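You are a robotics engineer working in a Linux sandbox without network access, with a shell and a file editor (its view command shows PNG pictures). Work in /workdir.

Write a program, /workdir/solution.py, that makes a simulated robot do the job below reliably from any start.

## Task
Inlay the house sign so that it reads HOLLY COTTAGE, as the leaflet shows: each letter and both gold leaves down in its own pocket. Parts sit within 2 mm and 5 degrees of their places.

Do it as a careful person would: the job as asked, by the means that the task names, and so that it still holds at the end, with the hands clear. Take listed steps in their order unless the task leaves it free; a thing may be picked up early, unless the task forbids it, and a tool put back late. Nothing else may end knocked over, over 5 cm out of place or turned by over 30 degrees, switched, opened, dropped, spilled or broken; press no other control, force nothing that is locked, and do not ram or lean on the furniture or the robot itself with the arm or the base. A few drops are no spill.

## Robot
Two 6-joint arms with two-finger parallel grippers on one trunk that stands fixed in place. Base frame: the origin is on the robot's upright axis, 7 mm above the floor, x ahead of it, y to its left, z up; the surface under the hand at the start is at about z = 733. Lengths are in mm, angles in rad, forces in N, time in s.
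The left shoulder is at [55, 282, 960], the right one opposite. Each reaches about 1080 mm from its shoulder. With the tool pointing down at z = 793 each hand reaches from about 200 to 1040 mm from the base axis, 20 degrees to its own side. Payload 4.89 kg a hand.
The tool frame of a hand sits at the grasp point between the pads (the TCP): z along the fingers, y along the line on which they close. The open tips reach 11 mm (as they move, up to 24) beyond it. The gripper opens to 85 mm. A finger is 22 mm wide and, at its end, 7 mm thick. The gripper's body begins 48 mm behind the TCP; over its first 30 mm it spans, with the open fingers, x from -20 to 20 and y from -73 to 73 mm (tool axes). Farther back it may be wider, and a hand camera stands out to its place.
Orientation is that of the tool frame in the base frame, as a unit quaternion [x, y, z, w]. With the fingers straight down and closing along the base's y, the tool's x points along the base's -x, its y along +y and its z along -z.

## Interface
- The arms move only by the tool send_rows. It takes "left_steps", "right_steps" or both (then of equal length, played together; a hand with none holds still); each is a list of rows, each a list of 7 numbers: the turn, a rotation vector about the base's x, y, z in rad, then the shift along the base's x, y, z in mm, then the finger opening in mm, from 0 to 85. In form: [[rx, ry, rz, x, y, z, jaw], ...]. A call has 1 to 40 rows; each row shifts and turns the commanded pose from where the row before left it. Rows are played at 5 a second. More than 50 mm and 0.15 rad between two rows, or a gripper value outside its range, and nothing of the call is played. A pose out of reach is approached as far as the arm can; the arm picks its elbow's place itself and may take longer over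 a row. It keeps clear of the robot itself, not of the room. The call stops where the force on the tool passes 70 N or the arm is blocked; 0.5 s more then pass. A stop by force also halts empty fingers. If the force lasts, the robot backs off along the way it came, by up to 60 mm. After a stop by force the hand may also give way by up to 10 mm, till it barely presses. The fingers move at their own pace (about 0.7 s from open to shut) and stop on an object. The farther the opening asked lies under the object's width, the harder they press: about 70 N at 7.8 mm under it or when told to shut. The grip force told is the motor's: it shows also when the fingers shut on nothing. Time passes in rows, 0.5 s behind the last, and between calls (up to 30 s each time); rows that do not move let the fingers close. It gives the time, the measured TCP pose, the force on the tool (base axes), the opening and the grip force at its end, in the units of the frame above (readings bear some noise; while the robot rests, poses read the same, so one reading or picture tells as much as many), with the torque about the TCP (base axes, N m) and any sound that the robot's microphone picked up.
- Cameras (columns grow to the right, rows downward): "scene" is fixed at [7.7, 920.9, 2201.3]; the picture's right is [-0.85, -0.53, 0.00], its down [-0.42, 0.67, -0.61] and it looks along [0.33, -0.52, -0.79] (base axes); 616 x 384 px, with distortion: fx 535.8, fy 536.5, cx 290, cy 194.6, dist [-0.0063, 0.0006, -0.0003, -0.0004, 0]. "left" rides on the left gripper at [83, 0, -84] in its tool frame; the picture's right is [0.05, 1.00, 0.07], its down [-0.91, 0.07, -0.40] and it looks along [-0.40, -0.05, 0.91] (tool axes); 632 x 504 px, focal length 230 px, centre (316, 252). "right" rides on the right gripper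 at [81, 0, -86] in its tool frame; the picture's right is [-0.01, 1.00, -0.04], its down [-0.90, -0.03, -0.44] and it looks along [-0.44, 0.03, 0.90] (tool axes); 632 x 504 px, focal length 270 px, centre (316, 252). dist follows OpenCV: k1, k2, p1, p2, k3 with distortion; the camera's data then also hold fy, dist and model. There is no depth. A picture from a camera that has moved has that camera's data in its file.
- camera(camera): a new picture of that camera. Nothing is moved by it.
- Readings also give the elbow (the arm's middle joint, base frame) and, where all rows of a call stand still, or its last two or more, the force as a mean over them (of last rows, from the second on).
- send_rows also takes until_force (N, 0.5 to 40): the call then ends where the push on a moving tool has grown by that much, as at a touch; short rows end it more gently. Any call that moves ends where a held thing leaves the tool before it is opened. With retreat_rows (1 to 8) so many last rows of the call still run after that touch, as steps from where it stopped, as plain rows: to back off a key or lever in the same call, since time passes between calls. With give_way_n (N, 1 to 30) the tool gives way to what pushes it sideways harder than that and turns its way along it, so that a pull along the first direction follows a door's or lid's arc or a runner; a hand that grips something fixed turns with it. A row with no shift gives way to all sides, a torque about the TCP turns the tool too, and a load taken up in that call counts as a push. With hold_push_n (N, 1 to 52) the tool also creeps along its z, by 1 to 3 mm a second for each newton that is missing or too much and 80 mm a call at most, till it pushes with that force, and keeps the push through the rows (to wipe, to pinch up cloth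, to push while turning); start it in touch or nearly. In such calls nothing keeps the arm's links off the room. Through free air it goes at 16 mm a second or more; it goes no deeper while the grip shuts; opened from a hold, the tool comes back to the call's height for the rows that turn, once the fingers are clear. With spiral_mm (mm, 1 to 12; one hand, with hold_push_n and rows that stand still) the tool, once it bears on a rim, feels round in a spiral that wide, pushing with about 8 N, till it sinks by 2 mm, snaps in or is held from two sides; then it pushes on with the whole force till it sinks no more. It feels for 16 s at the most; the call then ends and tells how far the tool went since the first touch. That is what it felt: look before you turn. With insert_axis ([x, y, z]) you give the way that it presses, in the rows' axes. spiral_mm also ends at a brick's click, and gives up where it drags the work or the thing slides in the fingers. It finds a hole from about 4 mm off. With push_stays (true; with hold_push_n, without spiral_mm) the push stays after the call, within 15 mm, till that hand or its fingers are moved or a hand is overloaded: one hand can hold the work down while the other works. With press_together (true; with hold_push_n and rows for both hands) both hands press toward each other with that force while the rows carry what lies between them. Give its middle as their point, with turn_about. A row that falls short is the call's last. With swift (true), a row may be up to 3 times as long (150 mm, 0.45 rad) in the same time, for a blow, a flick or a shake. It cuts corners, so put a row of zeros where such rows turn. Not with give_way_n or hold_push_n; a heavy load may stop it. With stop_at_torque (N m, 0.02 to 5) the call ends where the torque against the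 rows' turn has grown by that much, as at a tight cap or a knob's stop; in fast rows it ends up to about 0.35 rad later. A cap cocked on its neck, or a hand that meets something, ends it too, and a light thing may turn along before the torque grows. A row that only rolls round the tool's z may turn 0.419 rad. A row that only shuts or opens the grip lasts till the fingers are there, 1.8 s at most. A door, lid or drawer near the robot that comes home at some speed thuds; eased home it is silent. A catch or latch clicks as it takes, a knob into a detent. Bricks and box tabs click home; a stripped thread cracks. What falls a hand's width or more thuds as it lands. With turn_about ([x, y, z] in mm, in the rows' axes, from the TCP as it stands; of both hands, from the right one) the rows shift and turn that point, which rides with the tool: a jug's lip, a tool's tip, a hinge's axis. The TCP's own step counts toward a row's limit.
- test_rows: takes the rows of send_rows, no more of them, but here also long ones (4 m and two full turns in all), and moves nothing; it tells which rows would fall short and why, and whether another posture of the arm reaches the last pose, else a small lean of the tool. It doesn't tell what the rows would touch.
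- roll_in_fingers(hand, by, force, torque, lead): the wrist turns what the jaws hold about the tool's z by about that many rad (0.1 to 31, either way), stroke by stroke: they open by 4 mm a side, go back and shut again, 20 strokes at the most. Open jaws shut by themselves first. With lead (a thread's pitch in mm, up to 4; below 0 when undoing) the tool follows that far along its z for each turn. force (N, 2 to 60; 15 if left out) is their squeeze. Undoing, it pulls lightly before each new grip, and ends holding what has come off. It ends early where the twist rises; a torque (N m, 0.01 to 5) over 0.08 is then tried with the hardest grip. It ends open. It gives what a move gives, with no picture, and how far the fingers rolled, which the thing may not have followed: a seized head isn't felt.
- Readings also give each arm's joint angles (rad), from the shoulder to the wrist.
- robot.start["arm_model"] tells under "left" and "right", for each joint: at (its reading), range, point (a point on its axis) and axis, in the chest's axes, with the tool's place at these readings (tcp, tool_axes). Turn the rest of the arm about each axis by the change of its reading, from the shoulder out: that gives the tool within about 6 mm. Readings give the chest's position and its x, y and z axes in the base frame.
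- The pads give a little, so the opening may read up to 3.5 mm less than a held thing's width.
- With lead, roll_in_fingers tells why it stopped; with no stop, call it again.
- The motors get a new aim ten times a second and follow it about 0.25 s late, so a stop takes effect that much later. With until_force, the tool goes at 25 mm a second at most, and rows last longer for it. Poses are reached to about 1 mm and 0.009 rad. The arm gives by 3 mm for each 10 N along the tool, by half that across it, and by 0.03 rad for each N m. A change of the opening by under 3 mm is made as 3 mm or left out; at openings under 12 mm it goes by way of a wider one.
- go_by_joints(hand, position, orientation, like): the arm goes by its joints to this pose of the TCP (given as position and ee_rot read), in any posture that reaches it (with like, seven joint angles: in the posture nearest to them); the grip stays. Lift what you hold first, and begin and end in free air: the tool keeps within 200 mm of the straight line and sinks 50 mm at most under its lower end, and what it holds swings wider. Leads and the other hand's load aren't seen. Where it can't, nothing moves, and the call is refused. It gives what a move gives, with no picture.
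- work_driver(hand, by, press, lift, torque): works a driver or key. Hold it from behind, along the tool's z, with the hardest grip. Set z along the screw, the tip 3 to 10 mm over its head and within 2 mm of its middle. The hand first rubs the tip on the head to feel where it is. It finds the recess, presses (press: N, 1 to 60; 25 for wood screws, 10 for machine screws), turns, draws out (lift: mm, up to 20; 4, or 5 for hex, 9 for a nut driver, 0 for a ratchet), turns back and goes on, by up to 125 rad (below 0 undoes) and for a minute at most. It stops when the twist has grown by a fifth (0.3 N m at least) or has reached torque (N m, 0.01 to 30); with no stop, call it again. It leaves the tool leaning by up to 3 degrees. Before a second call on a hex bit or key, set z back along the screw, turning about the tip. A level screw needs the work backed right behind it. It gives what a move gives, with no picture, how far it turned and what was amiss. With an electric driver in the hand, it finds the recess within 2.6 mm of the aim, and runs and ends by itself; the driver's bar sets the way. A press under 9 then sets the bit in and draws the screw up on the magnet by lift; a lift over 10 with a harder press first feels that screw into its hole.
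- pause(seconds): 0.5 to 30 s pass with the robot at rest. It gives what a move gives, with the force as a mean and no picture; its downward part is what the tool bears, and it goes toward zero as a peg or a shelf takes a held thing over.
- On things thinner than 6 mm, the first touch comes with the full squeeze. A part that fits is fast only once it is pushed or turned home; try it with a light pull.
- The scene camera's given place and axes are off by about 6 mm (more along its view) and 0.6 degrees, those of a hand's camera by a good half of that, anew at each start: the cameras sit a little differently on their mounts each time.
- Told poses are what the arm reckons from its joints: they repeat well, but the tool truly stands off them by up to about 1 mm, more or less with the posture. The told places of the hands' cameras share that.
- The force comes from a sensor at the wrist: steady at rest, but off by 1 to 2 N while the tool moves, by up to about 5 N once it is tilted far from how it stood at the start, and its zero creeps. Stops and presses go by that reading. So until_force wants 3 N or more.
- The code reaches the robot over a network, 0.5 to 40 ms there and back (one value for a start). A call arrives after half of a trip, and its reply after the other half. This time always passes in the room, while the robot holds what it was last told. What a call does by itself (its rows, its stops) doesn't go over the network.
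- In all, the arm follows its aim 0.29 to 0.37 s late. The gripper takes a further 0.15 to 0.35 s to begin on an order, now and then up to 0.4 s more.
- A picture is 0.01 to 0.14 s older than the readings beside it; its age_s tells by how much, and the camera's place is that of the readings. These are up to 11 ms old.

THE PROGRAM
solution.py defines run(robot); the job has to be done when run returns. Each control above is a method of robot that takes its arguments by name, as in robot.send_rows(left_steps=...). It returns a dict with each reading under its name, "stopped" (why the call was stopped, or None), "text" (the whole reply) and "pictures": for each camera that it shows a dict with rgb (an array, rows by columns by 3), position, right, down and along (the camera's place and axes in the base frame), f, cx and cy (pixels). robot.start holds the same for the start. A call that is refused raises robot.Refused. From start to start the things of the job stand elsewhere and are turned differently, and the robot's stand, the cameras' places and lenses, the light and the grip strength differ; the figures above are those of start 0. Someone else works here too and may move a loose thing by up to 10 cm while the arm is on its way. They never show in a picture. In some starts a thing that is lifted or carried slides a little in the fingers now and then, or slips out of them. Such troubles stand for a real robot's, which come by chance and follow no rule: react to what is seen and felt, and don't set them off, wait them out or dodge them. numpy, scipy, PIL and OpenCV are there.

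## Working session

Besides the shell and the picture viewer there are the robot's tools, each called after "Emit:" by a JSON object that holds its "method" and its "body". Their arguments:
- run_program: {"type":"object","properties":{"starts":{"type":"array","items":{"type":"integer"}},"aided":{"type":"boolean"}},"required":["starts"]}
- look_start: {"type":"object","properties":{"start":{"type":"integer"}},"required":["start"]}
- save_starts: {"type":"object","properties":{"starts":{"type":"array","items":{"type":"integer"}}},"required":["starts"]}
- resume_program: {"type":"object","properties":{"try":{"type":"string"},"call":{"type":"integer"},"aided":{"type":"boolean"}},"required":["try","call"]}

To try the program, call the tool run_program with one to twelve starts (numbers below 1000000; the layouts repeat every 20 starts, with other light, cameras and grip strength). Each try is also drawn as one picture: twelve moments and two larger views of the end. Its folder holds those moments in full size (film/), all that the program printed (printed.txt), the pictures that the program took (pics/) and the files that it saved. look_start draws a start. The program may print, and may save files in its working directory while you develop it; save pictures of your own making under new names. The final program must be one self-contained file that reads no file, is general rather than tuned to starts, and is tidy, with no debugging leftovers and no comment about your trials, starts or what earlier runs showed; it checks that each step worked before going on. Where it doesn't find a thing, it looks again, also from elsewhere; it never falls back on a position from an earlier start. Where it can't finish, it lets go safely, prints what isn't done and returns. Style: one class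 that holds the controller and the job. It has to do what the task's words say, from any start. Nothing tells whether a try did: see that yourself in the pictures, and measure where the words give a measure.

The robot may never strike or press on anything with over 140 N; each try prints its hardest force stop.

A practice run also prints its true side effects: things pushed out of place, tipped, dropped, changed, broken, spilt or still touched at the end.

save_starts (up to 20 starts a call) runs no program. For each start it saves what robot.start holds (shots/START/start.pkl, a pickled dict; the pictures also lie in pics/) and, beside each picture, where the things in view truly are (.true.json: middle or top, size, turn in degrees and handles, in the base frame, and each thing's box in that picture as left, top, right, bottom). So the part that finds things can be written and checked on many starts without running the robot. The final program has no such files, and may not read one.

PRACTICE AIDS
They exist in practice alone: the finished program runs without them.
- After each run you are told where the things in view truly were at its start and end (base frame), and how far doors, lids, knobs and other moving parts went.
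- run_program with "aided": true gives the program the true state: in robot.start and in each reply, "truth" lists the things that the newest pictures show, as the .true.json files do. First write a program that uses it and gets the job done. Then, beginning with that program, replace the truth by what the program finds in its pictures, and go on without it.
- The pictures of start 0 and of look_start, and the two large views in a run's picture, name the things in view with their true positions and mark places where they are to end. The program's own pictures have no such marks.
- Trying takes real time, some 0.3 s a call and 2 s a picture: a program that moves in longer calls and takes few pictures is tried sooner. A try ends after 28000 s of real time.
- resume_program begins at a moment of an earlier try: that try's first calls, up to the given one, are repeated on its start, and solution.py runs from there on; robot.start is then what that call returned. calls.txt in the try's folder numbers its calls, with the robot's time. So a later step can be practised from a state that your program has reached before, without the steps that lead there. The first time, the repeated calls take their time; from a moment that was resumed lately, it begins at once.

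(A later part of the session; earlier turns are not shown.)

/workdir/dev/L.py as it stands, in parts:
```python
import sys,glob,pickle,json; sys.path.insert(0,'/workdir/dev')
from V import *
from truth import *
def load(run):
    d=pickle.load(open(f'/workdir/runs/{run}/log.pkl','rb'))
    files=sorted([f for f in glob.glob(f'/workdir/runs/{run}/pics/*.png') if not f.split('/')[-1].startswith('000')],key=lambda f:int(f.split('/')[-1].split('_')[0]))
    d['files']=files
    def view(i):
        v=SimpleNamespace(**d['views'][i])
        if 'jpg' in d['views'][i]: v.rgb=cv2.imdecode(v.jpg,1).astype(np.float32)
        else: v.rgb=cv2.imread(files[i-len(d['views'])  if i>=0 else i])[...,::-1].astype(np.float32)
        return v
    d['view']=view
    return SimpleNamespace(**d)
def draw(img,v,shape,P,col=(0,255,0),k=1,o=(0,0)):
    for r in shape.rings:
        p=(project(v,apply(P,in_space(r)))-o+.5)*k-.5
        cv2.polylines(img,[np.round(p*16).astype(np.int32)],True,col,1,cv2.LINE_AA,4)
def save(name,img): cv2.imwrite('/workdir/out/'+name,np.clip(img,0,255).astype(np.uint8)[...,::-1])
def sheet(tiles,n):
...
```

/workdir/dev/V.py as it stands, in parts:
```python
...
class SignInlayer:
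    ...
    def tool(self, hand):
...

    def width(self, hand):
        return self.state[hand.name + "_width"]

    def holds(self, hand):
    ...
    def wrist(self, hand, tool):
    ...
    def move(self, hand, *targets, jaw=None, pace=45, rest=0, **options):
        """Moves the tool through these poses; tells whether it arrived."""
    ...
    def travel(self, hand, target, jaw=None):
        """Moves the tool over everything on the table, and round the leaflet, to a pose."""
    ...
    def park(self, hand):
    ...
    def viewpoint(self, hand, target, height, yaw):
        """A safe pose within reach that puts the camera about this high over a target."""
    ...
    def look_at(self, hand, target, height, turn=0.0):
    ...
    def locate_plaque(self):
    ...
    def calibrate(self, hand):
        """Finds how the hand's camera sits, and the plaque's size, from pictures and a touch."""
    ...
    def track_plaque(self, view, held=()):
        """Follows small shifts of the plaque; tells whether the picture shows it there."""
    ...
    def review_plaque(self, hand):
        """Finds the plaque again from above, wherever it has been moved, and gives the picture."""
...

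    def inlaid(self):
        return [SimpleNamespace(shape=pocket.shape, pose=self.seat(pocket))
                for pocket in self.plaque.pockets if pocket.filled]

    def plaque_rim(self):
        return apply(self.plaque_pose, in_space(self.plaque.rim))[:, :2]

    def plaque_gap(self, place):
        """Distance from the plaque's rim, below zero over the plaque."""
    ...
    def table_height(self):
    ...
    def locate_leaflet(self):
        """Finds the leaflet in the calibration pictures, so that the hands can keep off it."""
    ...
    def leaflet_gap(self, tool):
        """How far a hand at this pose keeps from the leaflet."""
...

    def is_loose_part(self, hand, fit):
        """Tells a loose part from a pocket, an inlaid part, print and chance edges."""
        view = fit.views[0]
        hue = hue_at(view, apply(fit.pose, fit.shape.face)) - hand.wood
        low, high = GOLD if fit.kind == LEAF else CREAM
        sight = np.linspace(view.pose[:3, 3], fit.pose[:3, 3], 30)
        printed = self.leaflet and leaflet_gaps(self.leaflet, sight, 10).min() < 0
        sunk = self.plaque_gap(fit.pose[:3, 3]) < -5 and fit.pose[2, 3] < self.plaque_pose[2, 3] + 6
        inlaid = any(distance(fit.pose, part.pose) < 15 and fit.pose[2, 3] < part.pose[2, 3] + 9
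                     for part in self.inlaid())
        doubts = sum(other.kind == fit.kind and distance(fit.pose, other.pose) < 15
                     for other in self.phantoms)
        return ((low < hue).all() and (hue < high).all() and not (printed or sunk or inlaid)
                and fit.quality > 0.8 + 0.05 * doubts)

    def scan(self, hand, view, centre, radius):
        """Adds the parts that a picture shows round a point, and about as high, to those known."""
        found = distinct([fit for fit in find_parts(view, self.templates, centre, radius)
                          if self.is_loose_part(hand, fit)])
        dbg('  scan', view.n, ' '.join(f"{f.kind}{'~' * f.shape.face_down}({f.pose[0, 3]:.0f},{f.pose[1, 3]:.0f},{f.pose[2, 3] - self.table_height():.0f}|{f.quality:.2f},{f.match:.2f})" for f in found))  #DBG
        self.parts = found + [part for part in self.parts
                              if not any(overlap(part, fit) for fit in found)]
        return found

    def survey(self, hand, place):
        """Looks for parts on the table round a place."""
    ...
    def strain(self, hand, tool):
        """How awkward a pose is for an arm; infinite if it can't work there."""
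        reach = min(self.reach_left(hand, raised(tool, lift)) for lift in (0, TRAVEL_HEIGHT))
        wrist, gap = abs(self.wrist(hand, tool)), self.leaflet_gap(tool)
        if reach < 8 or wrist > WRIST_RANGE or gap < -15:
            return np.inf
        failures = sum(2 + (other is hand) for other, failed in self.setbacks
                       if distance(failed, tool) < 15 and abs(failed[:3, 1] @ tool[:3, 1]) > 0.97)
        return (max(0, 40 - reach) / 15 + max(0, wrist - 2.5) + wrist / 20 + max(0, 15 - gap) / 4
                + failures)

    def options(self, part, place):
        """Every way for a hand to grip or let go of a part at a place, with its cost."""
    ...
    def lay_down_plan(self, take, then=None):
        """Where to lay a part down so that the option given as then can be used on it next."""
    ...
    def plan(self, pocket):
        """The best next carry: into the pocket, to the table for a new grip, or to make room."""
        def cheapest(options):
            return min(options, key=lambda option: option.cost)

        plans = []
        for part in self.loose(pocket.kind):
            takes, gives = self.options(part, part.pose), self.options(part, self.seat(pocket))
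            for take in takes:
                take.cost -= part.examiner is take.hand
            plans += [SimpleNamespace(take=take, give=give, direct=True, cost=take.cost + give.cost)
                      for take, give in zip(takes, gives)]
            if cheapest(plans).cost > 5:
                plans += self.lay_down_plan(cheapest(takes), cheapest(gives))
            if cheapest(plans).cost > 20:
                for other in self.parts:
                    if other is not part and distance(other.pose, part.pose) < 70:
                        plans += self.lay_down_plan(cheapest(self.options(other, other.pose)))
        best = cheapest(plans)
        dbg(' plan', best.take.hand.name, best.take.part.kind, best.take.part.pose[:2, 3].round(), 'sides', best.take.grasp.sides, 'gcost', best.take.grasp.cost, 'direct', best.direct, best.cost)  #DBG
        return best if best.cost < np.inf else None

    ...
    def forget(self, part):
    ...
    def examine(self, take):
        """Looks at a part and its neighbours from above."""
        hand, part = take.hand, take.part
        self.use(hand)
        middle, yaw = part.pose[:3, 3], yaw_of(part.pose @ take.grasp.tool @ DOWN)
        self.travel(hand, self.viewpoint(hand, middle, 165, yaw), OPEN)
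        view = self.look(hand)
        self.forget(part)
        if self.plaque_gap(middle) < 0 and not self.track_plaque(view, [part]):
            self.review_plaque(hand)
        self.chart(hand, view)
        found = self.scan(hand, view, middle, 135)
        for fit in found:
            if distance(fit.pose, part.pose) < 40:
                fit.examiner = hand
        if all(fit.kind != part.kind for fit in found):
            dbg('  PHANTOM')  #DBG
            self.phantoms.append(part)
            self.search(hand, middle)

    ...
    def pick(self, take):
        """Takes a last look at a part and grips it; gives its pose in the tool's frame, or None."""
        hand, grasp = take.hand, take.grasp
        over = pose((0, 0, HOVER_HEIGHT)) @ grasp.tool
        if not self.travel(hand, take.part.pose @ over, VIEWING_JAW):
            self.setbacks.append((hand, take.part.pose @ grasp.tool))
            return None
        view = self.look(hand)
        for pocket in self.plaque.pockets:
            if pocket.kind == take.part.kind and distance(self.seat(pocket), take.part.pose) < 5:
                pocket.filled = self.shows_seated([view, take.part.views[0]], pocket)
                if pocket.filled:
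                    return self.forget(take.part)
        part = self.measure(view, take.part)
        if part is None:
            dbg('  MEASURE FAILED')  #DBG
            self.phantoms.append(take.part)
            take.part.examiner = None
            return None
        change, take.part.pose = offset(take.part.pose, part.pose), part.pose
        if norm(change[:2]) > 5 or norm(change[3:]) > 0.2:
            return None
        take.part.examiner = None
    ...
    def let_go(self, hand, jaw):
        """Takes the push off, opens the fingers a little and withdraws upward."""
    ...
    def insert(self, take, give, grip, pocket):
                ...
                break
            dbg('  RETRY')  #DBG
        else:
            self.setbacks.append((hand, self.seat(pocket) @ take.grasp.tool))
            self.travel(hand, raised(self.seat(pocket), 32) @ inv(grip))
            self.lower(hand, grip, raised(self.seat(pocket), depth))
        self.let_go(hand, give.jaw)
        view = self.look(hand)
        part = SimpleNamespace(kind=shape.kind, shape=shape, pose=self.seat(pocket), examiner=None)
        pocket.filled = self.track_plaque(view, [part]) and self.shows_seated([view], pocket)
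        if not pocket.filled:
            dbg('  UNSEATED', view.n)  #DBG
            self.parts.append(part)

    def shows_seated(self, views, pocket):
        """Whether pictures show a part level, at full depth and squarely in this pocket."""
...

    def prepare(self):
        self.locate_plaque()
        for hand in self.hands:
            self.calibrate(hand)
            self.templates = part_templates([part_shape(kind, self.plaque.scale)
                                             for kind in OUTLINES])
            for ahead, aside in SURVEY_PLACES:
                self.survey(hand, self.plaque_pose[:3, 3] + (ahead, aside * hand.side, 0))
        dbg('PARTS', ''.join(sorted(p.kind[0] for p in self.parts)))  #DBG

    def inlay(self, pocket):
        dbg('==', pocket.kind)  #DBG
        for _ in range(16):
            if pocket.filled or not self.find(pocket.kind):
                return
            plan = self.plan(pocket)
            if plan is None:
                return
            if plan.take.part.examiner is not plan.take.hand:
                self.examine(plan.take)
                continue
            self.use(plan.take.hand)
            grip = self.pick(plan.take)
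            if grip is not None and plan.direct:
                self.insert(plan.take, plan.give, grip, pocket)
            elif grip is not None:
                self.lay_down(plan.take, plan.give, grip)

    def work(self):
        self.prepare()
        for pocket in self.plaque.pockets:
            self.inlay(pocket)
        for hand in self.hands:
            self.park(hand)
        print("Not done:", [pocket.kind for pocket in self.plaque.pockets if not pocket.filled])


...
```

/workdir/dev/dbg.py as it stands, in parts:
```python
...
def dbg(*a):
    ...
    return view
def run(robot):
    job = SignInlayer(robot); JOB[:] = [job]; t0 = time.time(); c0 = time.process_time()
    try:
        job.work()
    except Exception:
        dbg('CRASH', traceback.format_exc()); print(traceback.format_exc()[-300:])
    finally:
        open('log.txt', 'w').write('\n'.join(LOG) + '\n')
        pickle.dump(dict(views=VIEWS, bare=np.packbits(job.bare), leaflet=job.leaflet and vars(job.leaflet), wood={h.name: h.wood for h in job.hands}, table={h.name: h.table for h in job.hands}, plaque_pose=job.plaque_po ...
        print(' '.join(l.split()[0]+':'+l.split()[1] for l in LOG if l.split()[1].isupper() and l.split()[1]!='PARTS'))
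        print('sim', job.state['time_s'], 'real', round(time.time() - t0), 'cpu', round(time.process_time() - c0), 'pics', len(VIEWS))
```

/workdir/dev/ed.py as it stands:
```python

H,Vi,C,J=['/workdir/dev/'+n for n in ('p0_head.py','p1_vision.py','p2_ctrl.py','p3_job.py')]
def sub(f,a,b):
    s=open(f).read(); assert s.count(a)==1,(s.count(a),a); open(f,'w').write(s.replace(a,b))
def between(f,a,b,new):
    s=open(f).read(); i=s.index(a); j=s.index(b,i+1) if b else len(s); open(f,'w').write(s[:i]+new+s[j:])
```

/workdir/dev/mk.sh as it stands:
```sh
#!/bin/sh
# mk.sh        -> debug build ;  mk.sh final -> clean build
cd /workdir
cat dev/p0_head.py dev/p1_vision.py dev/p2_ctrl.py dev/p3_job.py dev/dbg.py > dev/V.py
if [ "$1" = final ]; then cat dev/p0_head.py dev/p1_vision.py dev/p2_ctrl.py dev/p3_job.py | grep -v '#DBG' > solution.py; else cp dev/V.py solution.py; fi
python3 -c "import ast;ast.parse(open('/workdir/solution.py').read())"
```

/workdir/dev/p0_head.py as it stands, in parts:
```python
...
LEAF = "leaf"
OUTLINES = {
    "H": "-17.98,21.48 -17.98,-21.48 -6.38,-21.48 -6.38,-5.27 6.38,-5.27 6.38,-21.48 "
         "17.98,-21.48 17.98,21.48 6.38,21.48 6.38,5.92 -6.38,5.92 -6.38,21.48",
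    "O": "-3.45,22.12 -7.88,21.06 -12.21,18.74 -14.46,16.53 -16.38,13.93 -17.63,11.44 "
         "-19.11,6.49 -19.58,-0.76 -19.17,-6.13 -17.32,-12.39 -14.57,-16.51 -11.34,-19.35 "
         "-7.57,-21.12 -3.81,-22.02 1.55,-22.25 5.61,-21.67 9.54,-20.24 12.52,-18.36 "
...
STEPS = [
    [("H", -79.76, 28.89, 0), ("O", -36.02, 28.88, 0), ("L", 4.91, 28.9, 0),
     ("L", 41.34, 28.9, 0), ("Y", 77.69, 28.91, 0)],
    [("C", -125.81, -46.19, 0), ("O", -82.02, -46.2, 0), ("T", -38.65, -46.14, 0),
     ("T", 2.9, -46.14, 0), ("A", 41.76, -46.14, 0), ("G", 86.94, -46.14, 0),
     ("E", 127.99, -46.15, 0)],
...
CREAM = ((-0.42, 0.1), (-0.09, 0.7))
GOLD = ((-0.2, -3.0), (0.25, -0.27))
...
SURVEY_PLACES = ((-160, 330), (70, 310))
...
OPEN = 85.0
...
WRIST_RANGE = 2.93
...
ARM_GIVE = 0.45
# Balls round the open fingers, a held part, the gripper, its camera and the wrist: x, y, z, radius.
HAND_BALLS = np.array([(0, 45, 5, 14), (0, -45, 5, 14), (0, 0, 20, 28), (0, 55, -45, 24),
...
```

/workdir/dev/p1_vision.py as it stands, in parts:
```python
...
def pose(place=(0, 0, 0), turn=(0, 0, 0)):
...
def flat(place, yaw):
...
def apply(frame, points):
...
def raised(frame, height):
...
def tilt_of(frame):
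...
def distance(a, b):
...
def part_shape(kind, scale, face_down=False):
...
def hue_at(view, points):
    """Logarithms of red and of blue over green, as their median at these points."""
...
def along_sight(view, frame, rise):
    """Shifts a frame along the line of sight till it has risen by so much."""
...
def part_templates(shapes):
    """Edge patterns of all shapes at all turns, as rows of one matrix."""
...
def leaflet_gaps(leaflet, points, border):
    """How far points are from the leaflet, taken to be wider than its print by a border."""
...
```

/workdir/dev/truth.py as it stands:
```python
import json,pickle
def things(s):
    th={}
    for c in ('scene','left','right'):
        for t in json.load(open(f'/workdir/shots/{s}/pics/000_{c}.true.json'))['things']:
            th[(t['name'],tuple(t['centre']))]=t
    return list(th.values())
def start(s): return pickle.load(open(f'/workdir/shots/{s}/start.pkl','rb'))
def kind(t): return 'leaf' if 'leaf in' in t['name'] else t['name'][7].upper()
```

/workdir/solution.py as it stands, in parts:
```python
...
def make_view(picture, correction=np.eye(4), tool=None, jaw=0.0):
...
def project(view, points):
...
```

```bash
cd /workdir/dev && cat > e1.py <<'E'
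from ed import *
between(C,'    def is_loose_part(','    def scan(','''    def doubts(self, part):
        """How often such a part was thought to lie here and a closer look didn't bear it out."""
        return sum(other.kind == part.kind and distance(part.pose, other.pose) < 15
                   for other in self.phantoms)

    def is_loose_part(self, hand, fit):
        """Tells a loose part from a pocket, an inlaid part, print and chance edges."""
        view = fit.views[0]
        sight = np.linspace(view.pose[:3, 3], fit.pose[:3, 3], 30)
        if self.leaflet and leaflet_gaps(self.leaflet, sight, 10).min() < 0:
            return False
        height = fit.pose[2, 3] - self.plaque_pose[2, 3]
        if height < 6 and self.plaque_gap(along_sight(view, fit.pose, -height)[:3, 3]) < -5:
            return False
        evident = fit.quality > 0.9 and fit.match > 0.55
        for pocket in self.plaque.pockets:
            seat = self.seat(pocket)
            above = fit.pose[2, 3] - seat[2, 3]
            if distance(along_sight(view, fit.pose, -above), seat) < 15:
                if pocket.filled and above < 10:
                    return False
                evident &= above > 2
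        hue = hue_at(view, apply(fit.pose, fit.shape.face)) - hand.wood
        low, high = GOLD if fit.kind == LEAF else CREAM
        coloured = (low < hue).all() and (hue < high).all()
        return (evident or coloured) and fit.quality > 0.8 + 0.04 * self.doubts(fit)

''')
sub(J,'''        self.travel(hand, self.viewpoint(hand, middle, 165, yaw), OPEN)
''','''        doubts = self.doubts(part)
        aside = flat((0, 0, 0), 2.4 * doubts)[:3, 0] * 40 * (doubts > 0)
        self.travel(hand, self.viewpoint(hand, middle + aside, 165, yaw), OPEN)
''')
sub(J,'''            if cheapest(plans).cost > 20:
                for other in self.parts:
                    if other is not part and distance(other.pose, part.pose) < 70:
                        plans += self.lay_down_plan(cheapest(self.options(other, other.pose)))
''','''            for other in self.parts * int(cheapest(plans).cost > 20):
                gap = min(distance(other.pose, place) for place in (part.pose, self.seat(pocket)))
                if other is not part and gap < 70:
                    plans += self.lay_down_plan(cheapest(self.options(other, other.pose)))
''')
between(J,'    def prepare(','    def inlay(','''    def prepare(self):
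        """Finds the plaque, the leaflet and the parts."""
        self.locate_plaque()
        for hand in self.hands:
            self.calibrate(hand)
        self.locate_leaflet()
        self.templates = part_templates([part_shape(kind, self.plaque.scale) for kind in OUTLINES])
        for hand, (ahead, aside) in product(self.hands[::-1], SURVEY_PLACES):
            self.survey(hand, self.plaque_pose[:3, 3] + (ahead, aside * hand.side, 0))
        dbg('PARTS', ''.join(sorted(p.kind[0] for p in self.parts)))  #DBG

''')
between(J,'    def work(','def run(','''    def inspect(self):
        """Checks every pocket once more, from two places above the plaque."""
        hand = min(self.hands, key=lambda hand: hand.parked)
        self.review_plaque(hand)
        views = [self.look_at(hand, apply(self.plaque_pose, (x, 0, 0)), 190) for x in (-60, 60)]
        for pocket in self.plaque.pockets:
            self.note_seating(pocket, self.shows_seated(views, pocket))

    def withdraw(self):
        """Sets down whatever is still held and takes the hands out of the way."""
        for hand in self.hands:
            if self.holds(hand):
                drop = hand.aim[2, 3] - self.table_height()
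                self.move(hand, raised(hand.aim, -drop), pace=5, until_force=5)
                self.let_go(hand, min(OPEN, self.width(hand) + 6))
        for hand in self.hands:
            self.park(hand)

    def missing(self):
        if self.plaque is None:
            return [kind for row in STEPS for kind, *_ in row]
        return [pocket.kind for pocket in self.plaque.pockets if not pocket.filled]

    def work(self):
        try:
            self.prepare()
            for _ in range(3):
                for pocket in self.plaque.pockets:
                    self.inlay(pocket)
                self.inspect()
                if not self.missing():
                    break
        except (RuntimeError, self.robot.Refused) as trouble:
            print("Stopped:", trouble)
        self.withdraw()
        missing = self.missing()
        print("Not inlaid: " + ", ".join(missing) if missing else "All parts are in their pockets.")


''')
sub(J,'''        part = SimpleNamespace(kind=shape.kind, shape=shape, pose=self.seat(pocket), examiner=None)
        pocket.filled = self.track_plaque(view, [part]) and self.shows_seated([view], pocket)
        if not pocket.filled:
            dbg('  UNSEATED', view.n)  #DBG
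            self.parts.append(part)
''','''        self.note_seating(pocket, self.track_plaque(view, [self.part_in(pocket)])
                          and self.shows_seated([view], pocket))

    def note_seating(self, pocket, seated):
        """Books a pocket as filled, or else its part as lying loose on it."""
        pocket.filled = seated
        self.parts = [part for part in self.parts
                      if part.kind != pocket.kind or distance(part.pose, self.seat(pocket)) > 5]
        if not seated:
            dbg('  UNSEATED', pocket.kind)  #DBG
            self.parts.append(self.part_in(pocket))
''')
sub(J,'''            if pocket.kind == take.part.kind and distance(self.seat(pocket), take.part.pose) < 5:
                pocket.filled = self.shows_seated([view, take.part.views[0]], pocket)
                if pocket.filled:
                    return self.forget(take.part)
''','''            if pocket.kind == take.part.kind and distance(self.seat(pocket), take.part.pose) < 5:
                pocket.filled = self.shows_seated([view, take.part.views[0]], pocket)
                if pocket.filled:
                    self.forget(take.part)
                    return None
''')
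between(C,'    def inlaid(','    def plaque_rim(','''    def part_in(self, pocket):
        return SimpleNamespace(kind=pocket.kind, shape=pocket.shape, pose=self.seat(pocket),
                               examiner=None)

    def inlaid(self):
        return [self.part_in(pocket) for pocket in self.plaque.pockets if pocket.filled]

''')
sub(J,"""        dbg('==', pocket.kind)  #DBG
""","""        if not pocket.filled: dbg('==', pocket.kind)  #DBG
""")
sub(J,'''        wrist, gap = abs(self.wrist(hand, tool)), self.leaflet_gap(tool)
        if reach < 8 or wrist > WRIST_RANGE or gap < -15:
''','''        wrist, gap = abs(self.wrist(hand, tool)), self.leaflet_gap(tool)
        lowest = min(apply(tool, BODY_BALLS[:, :3])[:, 2] - BODY_BALLS[:, 3])
        if reach < 8 or wrist > WRIST_RANGE or gap < -15 or lowest < self.plaque_pose[2, 3]:
''')
sub(J,'''        return (max(0, 40 - reach) / 15 + max(0, wrist - 2.5) + wrist / 20 + max(0, 15 - gap) / 4
                + failures)''','''        return (max(0, 40 - reach) / 15 + max(0, wrist - 2.5) + wrist / 20 + max(0, 15 - gap) / 4
                + 15 * max(0, abs(tool[2, 1]) - 0.2) + 15 * max(0, tilt_of(tool) - 0.46) + failures)''')
between(H,'# Balls round',None,'''# Balls (x, y, z, radius) round the gripper, its camera and the wrist, and round the open fingers
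# and a held part as well.
BODY_BALLS = np.array([(0, 55, -45, 24), (0, -55, -45, 24), (0, 0, -120, 48), (83, 0, -95, 38),
                       (0, 0, -240, 65)])
HAND_BALLS = np.vstack([BODY_BALLS, [(0, 45, 5, 14), (0, -45, 5, 14), (0, 0, 20, 28)]])
''')
E
python3 e1.py && sh mk.sh && cat t_leaflet.py | head -40
```

```text
import sys,time;sys.path.insert(0,'dev')
from V import *
from truth import *
tiles=[]
for s in (1,2,4,9,10,13,14,16,18,21,24,27,29,30,34):
    st=start(s);th=things(s);t=th[0];z=t['foot_top_z'][0]
    c='right' if s%2 else 'left';p=st['pictures'][c]
    v=make_view(p);y=t['centre'][1]
    G=in_space(grid((250,y-500),(1200,y+500),3),z).transpose(1,0,2)[::-1,::-1]
    rim=apply(flat(t['centre'],np.radians(t['yaw'])),in_space(plaque_shape(t['size'][0]/360).rim))[:,:2]
    bare,paper=table_map(v,G,table_colour(v,rim,z))
    o=sample(v.rgb,project(v,G));o[bare]=o[bare]*.6+(0,0,90);o[paper]=o[paper]*.5+(120,0,0)
    cv2.putText(o,str(s),(5,15),0,.5,(255,255,255));tiles.append(cv2.resize(o,None,fx=.8,fy=.8))
cv2.imwrite('out/a.png',np.vstack([np.hstack(tiles[i:i+5]) for i in (0,5,10)]).astype(np.uint8)[...,::-1])
```

```bash
cd /workdir/dev && grep -c "def inspect\|def withdraw\|def doubts\|def note_seating" ../solution.py && cat > t_lo.py <<'E'
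from L import *
tiles=[]
for s in range(0,40):
    st=start(s)
    vs=[make_view(st['pictures'][c]) for c in ('left','right')]
    t=[t for t in things(s) if 'plaque' in t['name']][0]; z=t['foot_top_z'][0]
    v=min(vs,key=lambda v:abs(v.pose[1,3]-t['centre'][1]))
    c=project(v,np.array([t['centre'][0]+260,t['centre'][1],z+100]))
    x=int(np.clip(c[0]-150,0,332)); o=v.rgb[0:190,x:x+300].copy(); cv2.putText(o,str(s),(5,15),0,.5,(255,0,0)); tiles.append(o)
save('a.png',sheet(tiles[:30],6))
E
python3 t_lo.py
```

```text
4
```

View /workdir/out/a.png

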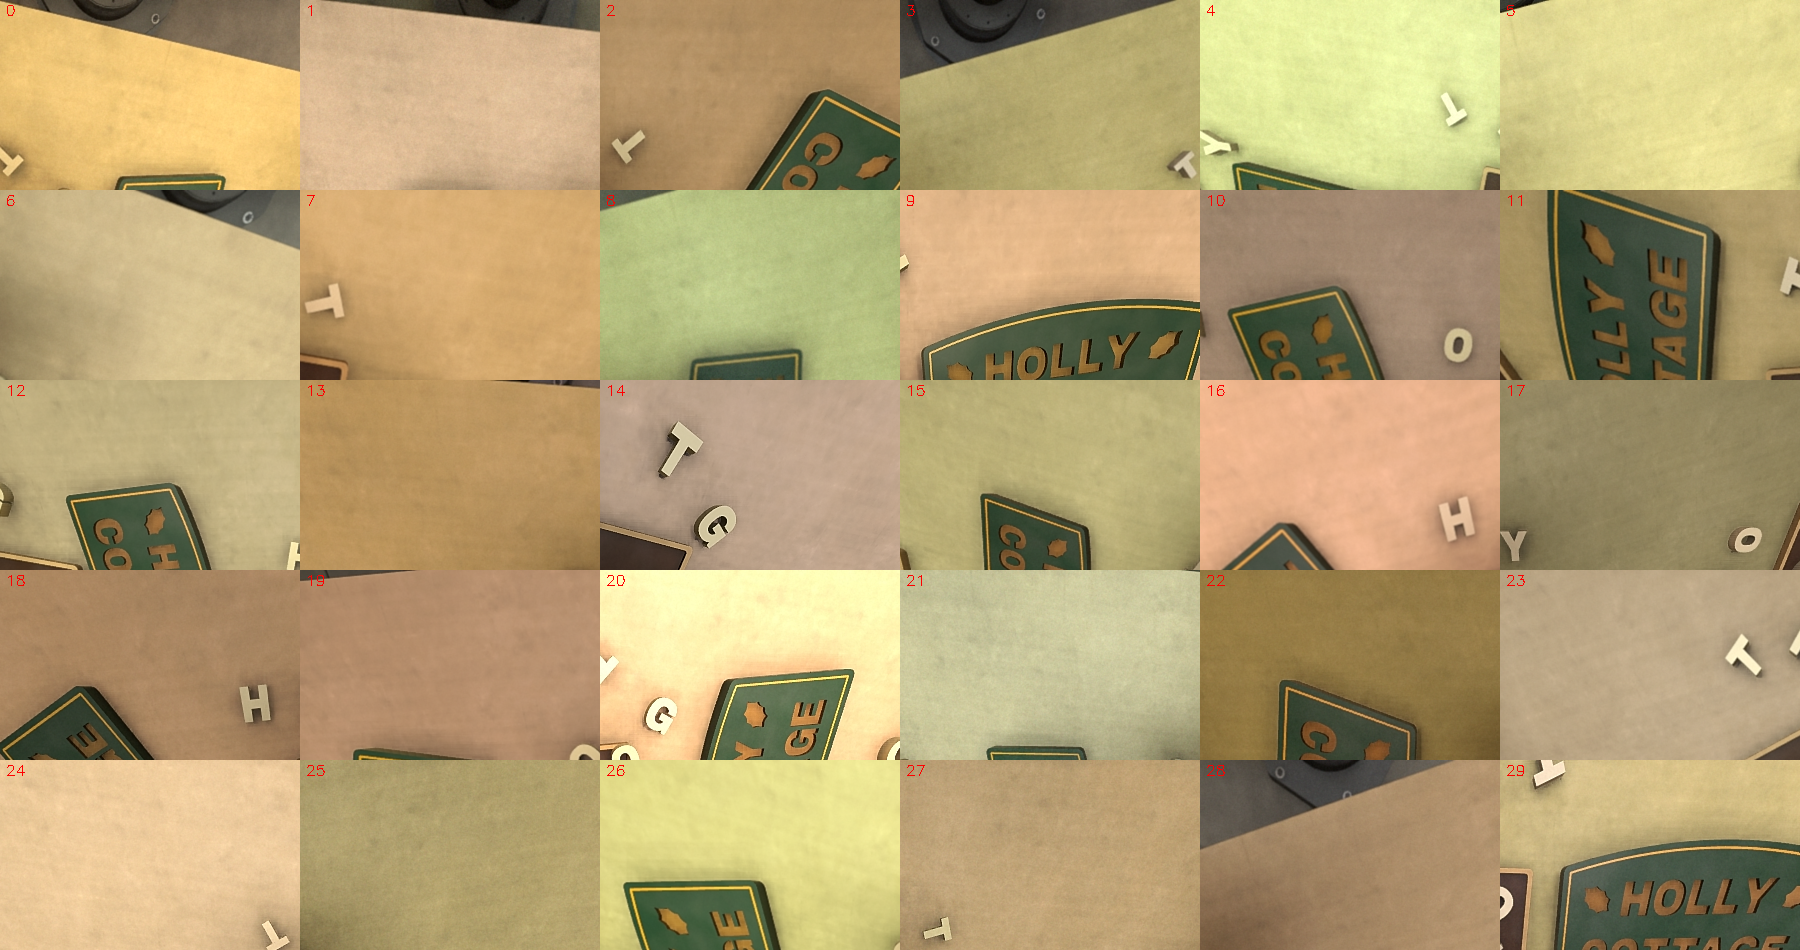

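```bash
cd /workdir/dev && cat > t_lo.py <<'E'
from L import *
tiles=[]
for s in range(0,20):
    st=start(s+20*(s%2))
    v=make_view(st['pictures']['scene'])
    t=[t for t in things(s+20*(s%2)) if 'plaque' in t['name']][0]; z=t['foot_top_z'][0]
    c=project(v,np.array([t['centre'][0]+300,t['centre'][1],z+130]))
    o=cv2.getRectSubPix(v.rgb.astype(np.uint8),(170,130),(float(c[0]),float(c[1]))); o=cv2.resize(o,None,fx=2,fy=2,interpolation=cv2.INTER_CUBIC); cv2.putText(o,str(s+20*(s%2)),(5,15),0,.5,(255,0,0)); tiles.append(o)
save('a.png',sheet(tiles,5))
E
python3 t_lo.py
```

```text
(no output)
```

View /workdir/out/a.png

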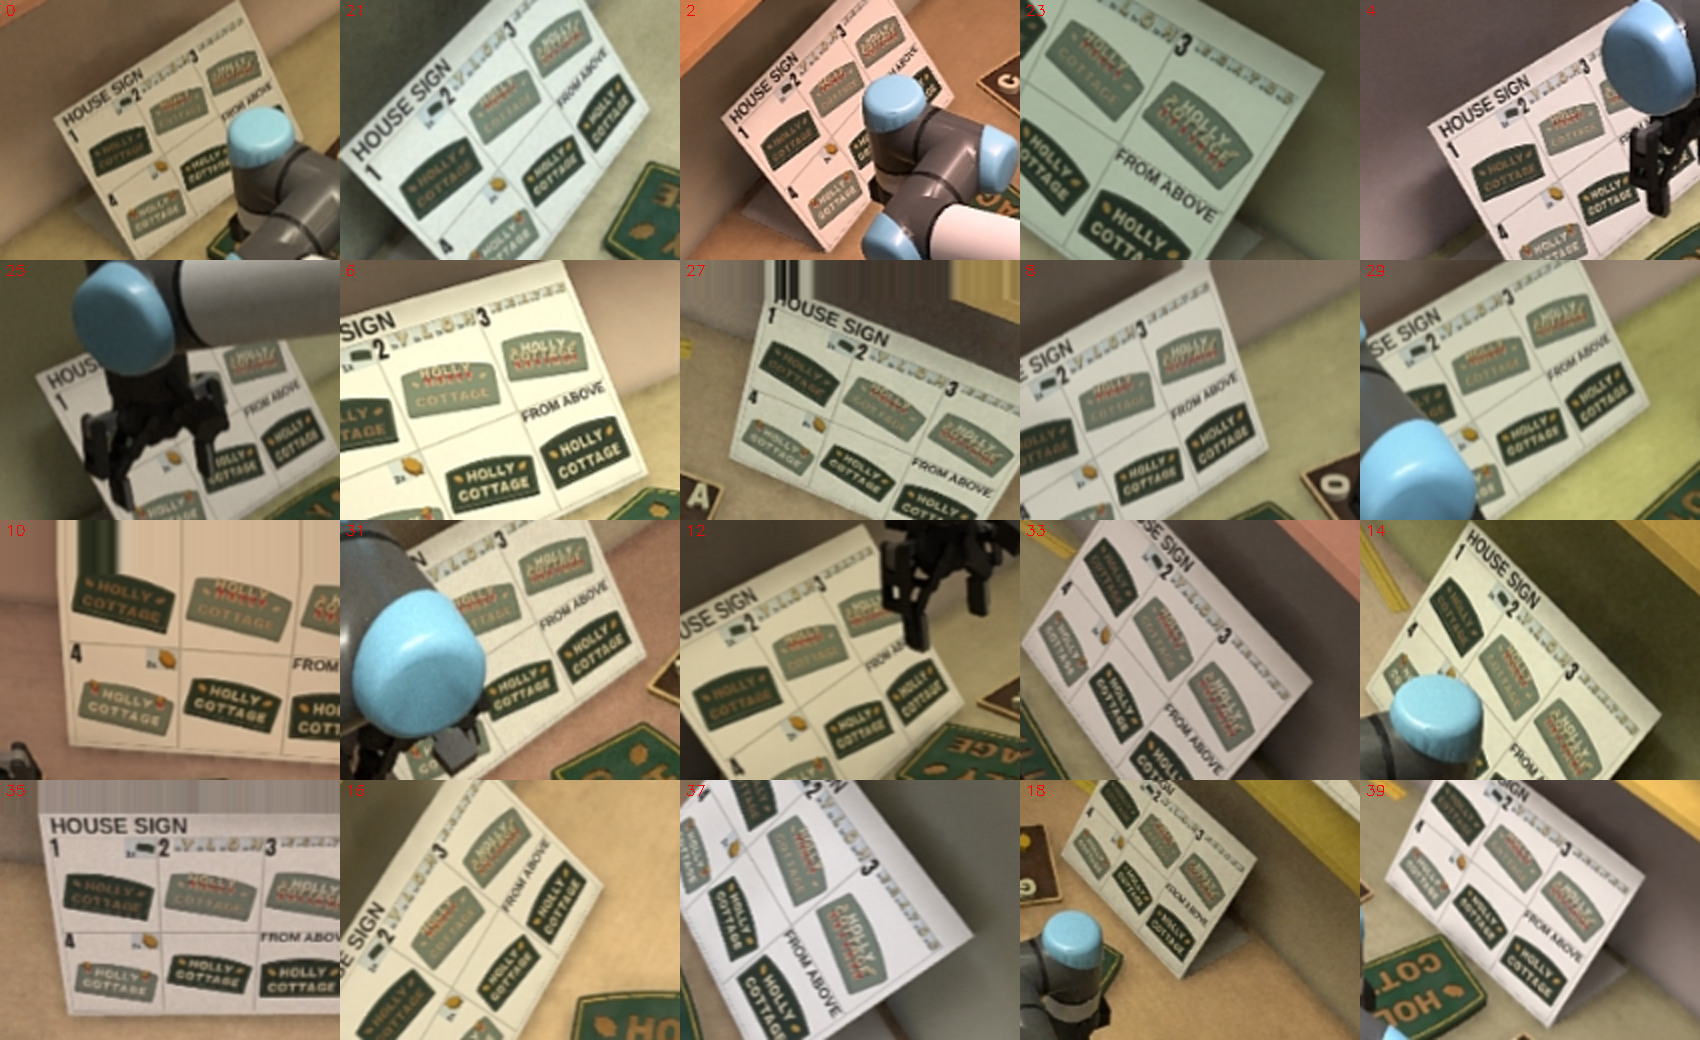

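Emit:
{"method": "run_program", "body": {"starts": [20,25,28,33,36,37]}}

```text
start 20: the program ran to its end; ended at 588 s after 328 calls; force stops 0; side effects: none; picture: runs/011_start20/film.png
truly, at the start (base frame, mm): house sign plaque middle [702.0, -16.0, 745.0], turned -179.0 degrees; letter h inlay middle [793.0, -253.0, 747.0], turned -170.0 degrees; letter o inlay middle [620.0, -230.0, 753.0], turned -72.0 degrees; letter l inlay middle [814.0, 330.0, 747.0], turned -12.0 degrees; letter l inlay middle [717.0, -350.0, 747.0], turned -118.0 degrees; letter y inlay middle [777.0, 278.0, 747.0], turned -26.0 degrees; letter c inlay middle [842.0, 215.0, 747.0], turned 18.0 degrees; letter o inlay middle [645.0, 201.0, 741.0], turned -89.0 degrees; letter t inlay middle [648.0, 397.0, 741.0], turned -127.0 degrees; letter t inlay middle [489.0, -264.0, 741.0], turned -47.0 degrees; letter a inlay middle [785.0, 216.0, 747.0], turned -34.0 degrees; letter g inlay middle [561.0, -178.0, 741.0], turned 59.0 degrees; letter e inlay middle [717.0, -296.0, 747.0], turned 72.0 degrees; holly leaf inlay middle [873.0, 322.0, 747.0], turned -138.0 degrees; holly leaf inlay middle [817.0, -327.0, 747.0], turned 48.0 degrees; first letter board middle [808.0, 281.0, 739.0], turned -117.0 degrees
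truly, at the end (base frame, mm): house sign plaque middle [700.0, -13.0, 745.0], turned -179.0 degrees; letter h inlay middle [780.0, -41.0, 760.0], turned -179.0 degrees; letter o inlay middle [737.0, -42.0, 760.0], turned 1.0 degrees; letter l inlay middle [659.0, -42.0, 760.0], turned -179.0 degrees; letter l inlay middle [696.0, -42.0, 760.0], turned -179.0 degrees; letter y inlay middle [623.0, -43.0, 760.0], turned -179.0 degrees; letter c inlay middle [825.0, 34.0, 760.0], turned -179.0 degrees; letter o inlay middle [782.0, 34.0, 760.0], turned 0.0 degrees; letter t inlay middle [738.0, 33.0, 760.0], turned -179.0 degrees; letter t inlay middle [697.0, 33.0, 760.0], turned -179.0 degrees; letter a inlay middle [658.0, 32.0, 760.0], turned -179.0 degrees; letter g inlay middle [612.0, 31.0, 760.0], turned -179.0 degrees; letter e inlay middle [571.0, 31.0, 760.0], turned -179.0 degrees; holly leaf inlay middle [567.0, -45.0, 760.0], turned -139.0 degrees; holly leaf inlay middle [833.0, -41.0, 760.0], turned -40.0 degrees; blue t-shirt middle [459.0, -734.0, 774.0], its own corners (two of the hem, then the upper outer ends) [[490.0, -620.0, 735.0], [475.0, -748.0, 735.0], [375.0, -616.0, 736.0], [541.0, -675.0, 734.0]], the middle of its top edge [411.0, -861.0, 739.0], 13% lying open
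Not inlaid: Y
541:UNSEATED 553:UNSEATED 553:UNSEATED 553:UNSEATED 553:UNSEATED 583:UNSEATED
sim 588.3 real 706 cpu 27 pics 89

start 25: the program ran to its end; ended at 715 s after 396 calls; force stops 0; side effects: none; picture: runs/011_start25/film.png
truly, at the start (base frame, mm): house sign plaque middle [727.0, 235.0, 760.0], turned -74.0 degrees; letter h inlay middle [456.0, 585.0, 757.0], turned -103.0 degrees; letter o inlay middle [728.0, -41.0, 763.0], turned 14.0 degrees; letter l inlay middle [607.0, 447.0, 763.0], turned 94.0 degrees; letter l inlay middle [719.0, -134.0, 763.0], turned 152.0 degrees; letter y inlay middle [656.0, -57.0, 763.0], turned -125.0 degrees; letter c inlay middle [670.0, 471.0, 763.0], turned 145.0 degrees; letter o inlay middle [792.0, 1.0, 763.0], turned 141.0 degrees; letter t inlay middle [453.0, 423.0, 757.0], turned -155.0 degrees; letter t inlay middle [569.0, -187.0, 757.0], turned 34.0 degrees; letter a inlay middle [523.0, 543.0, 763.0], turned -162.0 degrees; letter g inlay middle [580.0, -100.0, 757.0], turned -158.0 degrees; letter e inlay middle [586.0, 484.0, 763.0], turned 67.0 degrees; holly leaf inlay middle [660.0, 577.0, 763.0], turned 52.0 degrees; holly leaf inlay middle [803.0, -65.0, 763.0], turned 113.0 degrees; first letter board middle [616.0, 529.0, 755.0], turned -84.0 degrees
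truly, at the end (base frame, mm): house sign plaque middle [724.0, 237.0, 760.0], turned -73.0 degrees; letter h inlay middle [728.0, 312.0, 773.0], turned -73.0 degrees; letter o inlay middle [740.0, 275.0, 773.0], turned -73.0 degrees; letter l inlay middle [761.0, 209.0, 773.0], turned -73.0 degrees; letter l inlay middle [751.0, 240.0, 773.0], turned -73.0 degrees; letter y inlay middle [770.0, 177.0, 773.0], turned -72.0 degrees; letter c inlay middle [651.0, 332.0, 773.0], turned -72.0 degrees; letter o inlay middle [663.0, 295.0, 773.0], turned -73.0 degrees; letter t inlay middle [685.0, 222.0, 773.0], turned -72.0 degrees; letter t inlay middle [675.0, 257.0, 773.0], turned -73.0 degrees; letter a inlay middle [697.0, 188.0, 773.0], turned -72.0 degrees; letter g inlay middle [709.0, 150.0, 773.0], turned -73.0 degrees; letter e inlay middle [720.0, 114.0, 773.0], turned -73.0 degrees; holly leaf inlay middle [714.0, 358.0, 773.0], turned 68.0 degrees; holly leaf inlay middle [786.0, 131.0, 773.0], turned -32.0 degrees; house sign leaflet middle [957.0, 246.0, 881.0], turned -79.0 degrees
h(hand)))  #DBG
  File "solution.py", line 1446, in keep
    if job.state['time_s'] > 1000 or sum(l.split()[1].isupper() for l in LOG) > 14: raise KeyError('watchdog')
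                                                                                    ^^^^^^^^^^^^^^^^^^^^^^^^^^
KeyError: 'watchdog'

353:PHANTOM 611:UNSEATED 611:UNSEATED 611:UNSEATED 611:UNSEATED 611:UNSEATED 611:UNSEATED 611:UNSEATED 611:UNSEATED 611:UNSEATED 712:UNSEATED 712:UNSEATED 712:UNSEATED 712:UNSEATED 712:UNSEATED 712:UNSEATED 712:UNSEATED 715:CRASH
sim 715.0 real 964 cpu 48 pics 110

start 28: the program ran to its end; ended at 752 s after 395 calls; force stops 1, the hardest at 70 N; side effects: none; picture: runs/011_start28/film.png
truly, at the start (base frame, mm): house sign plaque middle [752.0, -108.0, 752.0], turned -177.0 degrees; letter h inlay middle [578.0, 215.0, 748.0], turned 142.0 degrees; letter o inlay middle [904.0, -260.0, 754.0], turned -29.0 degrees; letter l inlay middle [718.0, 377.0, 754.0], turned 63.0 degrees; letter l inlay middle [815.0, -435.0, 754.0], turned -100.0 degrees; letter y inlay middle [676.0, -391.0, 748.0], turned 116.0 degrees; letter c inlay middle [673.0, 286.0, 754.0], turned -142.0 degrees; letter o inlay middle [517.0, 322.0, 748.0], turned 127.0 degrees; letter t inlay middle [817.0, 304.0, 754.0], turned 74.0 degrees; letter t inlay middle [730.0, 236.0, 754.0], turned 111.0 degrees; letter a inlay middle [786.0, -368.0, 754.0], turned -75.0 degrees; letter g inlay middle [691.0, -299.0, 748.0], turned 111.0 degrees; letter e inlay middle [826.0, -294.0, 754.0], turned 102.0 degrees; holly leaf inlay middle [785.0, 408.0, 754.0], turned 168.0 degrees; holly leaf inlay middle [984.0, -377.0, 748.0], turned 106.0 degrees; first letter board middle [741.0, 302.0, 747.0], turned -73.0 degrees
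truly, at the end (base frame, mm): house sign plaque middle [746.0, -100.0, 752.0], turned -176.0 degrees; letter h inlay middle [821.0, -122.0, 765.0], turned -176.0 degrees; letter o inlay middle [781.0, -124.0, 765.0], turned 4.0 degrees; letter l inlay middle [710.0, -129.0, 765.0], turned -176.0 degrees; letter l inlay middle [744.0, -127.0, 765.0], turned -176.0 degrees; letter y inlay middle [676.0, -132.0, 765.0], turned -176.0 degrees; letter c inlay middle [859.0, -51.0, 765.0], turned -176.0 degrees; letter o inlay middle [819.0, -53.0, 765.0], turned -176.0 degrees; letter t inlay middle [741.0, -58.0, 765.0], turned -176.0 degrees; letter t inlay middle [779.0, -56.0, 765.0], turned -176.0 degrees; letter a inlay middle [705.0, -61.0, 765.0], turned -176.0 degrees; letter g inlay middle [664.0, -63.0, 765.0], turned -176.0 degrees; letter e inlay middle [626.0, -66.0, 765.0], turned -176.0 degrees; holly leaf inlay middle [869.0, -119.0, 765.0], turned -36.0 degrees; holly leaf inlay middle [627.0, -135.0, 765.0], turned -136.0 degrees; yellow cloth middle [452.0, 605.0, 761.0], its own corners [[538.0, 671.0, 742.0], [444.0, 618.0, 742.0], [344.0, 513.0, 742.0], [448.0, 704.0, 742.0]], 28% lying open
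Not inlaid: Y, A, G, leaf
252:PHANTOM 273:SLID 331:BLOCKED 434:BLOCKED 434:LOST 658:UNSEATED 658:UNSEATED 658:UNSEATED 710:MEASURE 712:PHANTOM 728:UNSEATED 728:UNSEATED 746:UNSEATED 746:UNSEATED 746:UNSEATED 746:UNSEATED
sim 752.0 real 1147 cpu 37 pics 103

start 33: the program ran to its end; ended at 780 s after 387 calls; force stops 0; side effects: none; picture: runs/011_start33/film.png
truly, at the start (base frame, mm): house sign plaque middle [802.0, 69.0, 746.0], turned 86.0 degrees; letter h inlay middle [617.0, 360.0, 742.0], turned 45.0 degrees; letter o inlay middle [897.0, 307.0, 748.0], turned 46.0 degrees; letter l inlay middle [792.0, 429.0, 748.0], turned -137.0 degrees; letter l inlay middle [817.0, -236.0, 748.0], turned 69.0 degrees; letter y inlay middle [610.0, -331.0, 742.0], turned 180.0 degrees; letter c inlay middle [748.0, 300.0, 748.0], turned 27.0 degrees; letter o inlay middle [800.0, 338.0, 748.0], turned 54.0 degrees; letter t inlay middle [597.0, 263.0, 742.0], turned 152.0 degrees; letter t inlay middle [631.0, -256.0, 742.0], turned -74.0 degrees; letter a inlay middle [862.0, -200.0, 748.0], turned 48.0 degrees; letter g inlay middle [733.0, -214.0, 748.0], turned -145.0 degrees; letter e inlay middle [802.0, -316.0, 748.0], turned -171.0 degrees; holly leaf inlay middle [925.0, 456.0, 752.0], turned -111.0 degrees; holly leaf inlay middle [857.0, -316.0, 748.0], turned -7.0 degrees; second letter board middle [798.0, -254.0, 741.0], turned -91.0 degrees
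truly, at the end (base frame, mm): house sign plaque middle [798.0, 75.0, 746.0], turned 85.0 degrees; letter h inlay middle [764.0, 0.0, 760.0], turned 85.0 degrees; letter o inlay middle [767.0, 42.0, 760.0], turned 85.0 degrees; letter l inlay middle [771.0, 82.0, 760.0], turned 85.0 degrees; letter l inlay middle [774.0, 117.0, 760.0], turned 85.0 degrees; letter y inlay middle [777.0, 152.0, 760.0], turned 85.0 degrees; letter c inlay middle [833.0, -51.0, 760.0], turned 86.0 degrees; letter o inlay middle [836.0, -8.0, 760.0], turned 86.0 degrees; letter t inlay middle [839.0, 33.0, 760.0], turned 85.0 degrees; letter t inlay middle [842.0, 74.0, 760.0], turned 85.0 degrees; letter a inlay middle [846.0, 111.0, 760.0], turned 85.0 degrees; letter g inlay middle [849.0, 155.0, 760.0], turned 85.0 degrees; letter e inlay middle [853.0, 195.0, 760.0], turned 85.0 degrees; holly leaf inlay middle [759.0, -52.0, 760.0], turned -135.0 degrees; holly leaf inlay middle [780.0, 205.0, 760.0], turned 125.0 degrees; blue t-shirt middle [624.0, -699.0, 775.0], its own corners (two of the hem, then the upper outer ends) [[634.0, -582.0, 736.0], [643.0, -710.0, 736.0], [520.0, -599.0, 737.0], [695.0, -627.0, 735.0]], the middle of its top edge [600.0, -833.0, 740.0], 13% lying open
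All parts are in their pockets.
135:MEASURE 278:SLID 590:BLOCKED 590:LOST 658:PHANTOM
sim 780.0 real 974 cpu 30 pics 90

start 36: the program ran to its end; ended at 648 s after 354 calls; force stops 0; side effects: none; picture: runs/011_start36/film.png
truly, at the start (base frame, mm): house sign plaque middle [700.0, 58.0, 744.0], turned -149.0 degrees; letter h inlay middle [509.0, 244.0, 740.0], turned 104.0 degrees; letter o inlay middle [779.0, 311.0, 746.0], turned -26.0 degrees; letter l inlay middle [673.0, 384.0, 746.0], turned -43.0 degrees; letter l inlay middle [809.0, -293.0, 746.0], turned 174.0 degrees; letter y inlay middle [754.0, -158.0, 740.0], turned -179.0 degrees; letter c inlay middle [845.0, -210.0, 746.0], turned 78.0 degrees; letter o inlay middle [527.0, 343.0, 740.0], turned -143.0 degrees; letter t inlay middle [638.0, 257.0, 746.0], turned 40.0 degrees; letter t inlay middle [635.0, -195.0, 740.0], turned 29.0 degrees; letter a inlay middle [696.0, 291.0, 746.0], turned 85.0 degrees; letter g inlay middle [653.0, -361.0, 740.0], turned -130.0 degrees; letter e inlay middle [784.0, -228.0, 746.0], turned 36.0 degrees; holly leaf inlay middle [763.0, 423.0, 750.0], turned 179.0 degrees; holly leaf inlay middle [913.0, -257.0, 746.0], turned 140.0 degrees; second letter board middle [836.0, -284.0, 738.0], turned -55.0 degrees
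truly, at the end (base frame, mm): house sign plaque middle [701.0, 61.0, 744.0], turned -148.0 degrees; letter h inlay middle [781.0, 78.0, 758.0], turned -148.0 degrees; letter o inlay middle [745.0, 56.0, 758.0], turned 32.0 degrees; letter l inlay middle [712.0, 35.0, 758.0], turned -148.0 degrees; letter l inlay middle [682.0, 16.0, 758.0], turned -148.0 degrees; letter y inlay middle [651.0, -2.0, 758.0], turned -148.0 degrees; letter c inlay middle [781.0, 163.0, 758.0], turned -148.0 degrees; letter o inlay middle [745.0, 141.0, 758.0], turned 32.0 degrees; letter t inlay middle [675.0, 97.0, 758.0], turned -148.0 degrees; letter t inlay middle [709.0, 119.0, 758.0], turned -148.0 degrees; letter a inlay middle [643.0, 78.0, 758.0], turned -148.0 degrees; letter g inlay middle [606.0, 54.0, 758.0], turned -148.0 degrees; letter e inlay middle [573.0, 33.0, 758.0], turned -148.0 degrees; holly leaf inlay middle [825.0, 104.0, 758.0], turned -8.0 degrees; holly leaf inlay middle [607.0, -31.0, 758.0], turned -109.0 degrees; yellow cloth middle [400.0, 650.0, 752.0], its own corners [[482.0, 721.0, 733.0], [392.0, 663.0, 733.0], [296.0, 553.0, 733.0], [390.0, 750.0, 733.0]], 28% lying open
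Not inlaid: Y, E, leaf
550:UNSEATED 550:UNSEATED 550:UNSEATED 563:PHANTOM 619:UNSEATED 619:UNSEATED 619:UNSEATED 642:UNSEATED 642:UNSEATED 642:UNSEATED
sim 648.5 real 739 cpu 33 pics 97

start 37: the program ran to its end; ended at 651 s after 331 calls; force stops 0; side effects: none; picture: runs/011_start37/film.png
truly, at the start (base frame, mm): house sign plaque middle [773.0, -28.0, 753.0], turned -75.0 degrees; letter h inlay middle [489.0, 266.0, 749.0], turned -173.0 degrees; letter o inlay middle [716.0, -346.0, 755.0], turned -42.0 degrees; letter l inlay middle [648.0, 352.0, 755.0], turned 158.0 degrees; letter l inlay middle [785.0, -380.0, 755.0], turned -45.0 degrees; letter y inlay middle [572.0, -261.0, 749.0], turned 88.0 degrees; letter c inlay middle [647.0, 234.0, 755.0], turned 151.0 degrees; letter o inlay middle [587.0, 105.0, 749.0], turned 177.0 degrees; letter t inlay middle [562.0, 301.0, 757.0], turned 158.0 degrees; letter t inlay middle [608.0, -334.0, 749.0], turned 123.0 degrees; letter a inlay middle [862.0, -293.0, 755.0], turned -83.0 degrees; letter g inlay middle [722.0, 249.0, 755.0], turned -178.0 degrees; letter e inlay middle [796.0, -304.0, 755.0], turned -85.0 degrees; holly leaf inlay middle [709.0, 322.0, 755.0], turned 161.0 degrees; holly leaf inlay middle [848.0, -372.0, 755.0], turned -49.0 degrees; first letter board middle [651.0, 294.0, 747.0], turned -93.0 degrees
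truly, at the end (base frame, mm): house sign plaque middle [770.0, -22.0, 753.0], turned -76.0 degrees; letter h inlay middle [778.0, 58.0, 767.0], turned -76.0 degrees; letter o inlay middle [709.0, 43.0, 767.0], turned 104.0 degrees; letter l inlay middle [798.0, -21.0, 767.0], turned -76.0 degrees; letter l inlay middle [807.0, -54.0, 767.0], turned -76.0 degrees; letter y inlay middle [815.0, -88.0, 767.0], turned -76.0 degrees; letter c inlay middle [699.0, 83.0, 767.0], turned -76.0 degrees; letter o inlay middle [789.0, 18.0, 767.0], turned 105.0 degrees; letter t inlay middle [729.0, -36.0, 767.0], turned -76.0 degrees; letter t inlay middle [719.0, 2.0, 767.0], turned -76.0 degrees; letter a inlay middle [738.0, -72.0, 767.0], turned -76.0 degrees; letter g inlay middle [748.0, -113.0, 767.0], turned -76.0 degrees; letter e inlay middle [758.0, -151.0, 767.0], turned -76.0 degrees; holly leaf inlay middle [829.0, -138.0, 767.0], turned -37.0 degrees; holly leaf inlay middle [767.0, 107.0, 767.0], turned 64.0 degrees; yellow cloth middle [365.0, 589.0, 761.0], its own corners [[448.0, 659.0, 743.0], [357.0, 601.0, 743.0], [262.0, 491.0, 743.0], [356.0, 688.0, 743.0]], 28% lying open
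All parts are in their pockets.
230:MEASURE
sim 651.1 real 814 cpu 33 pics 82
```

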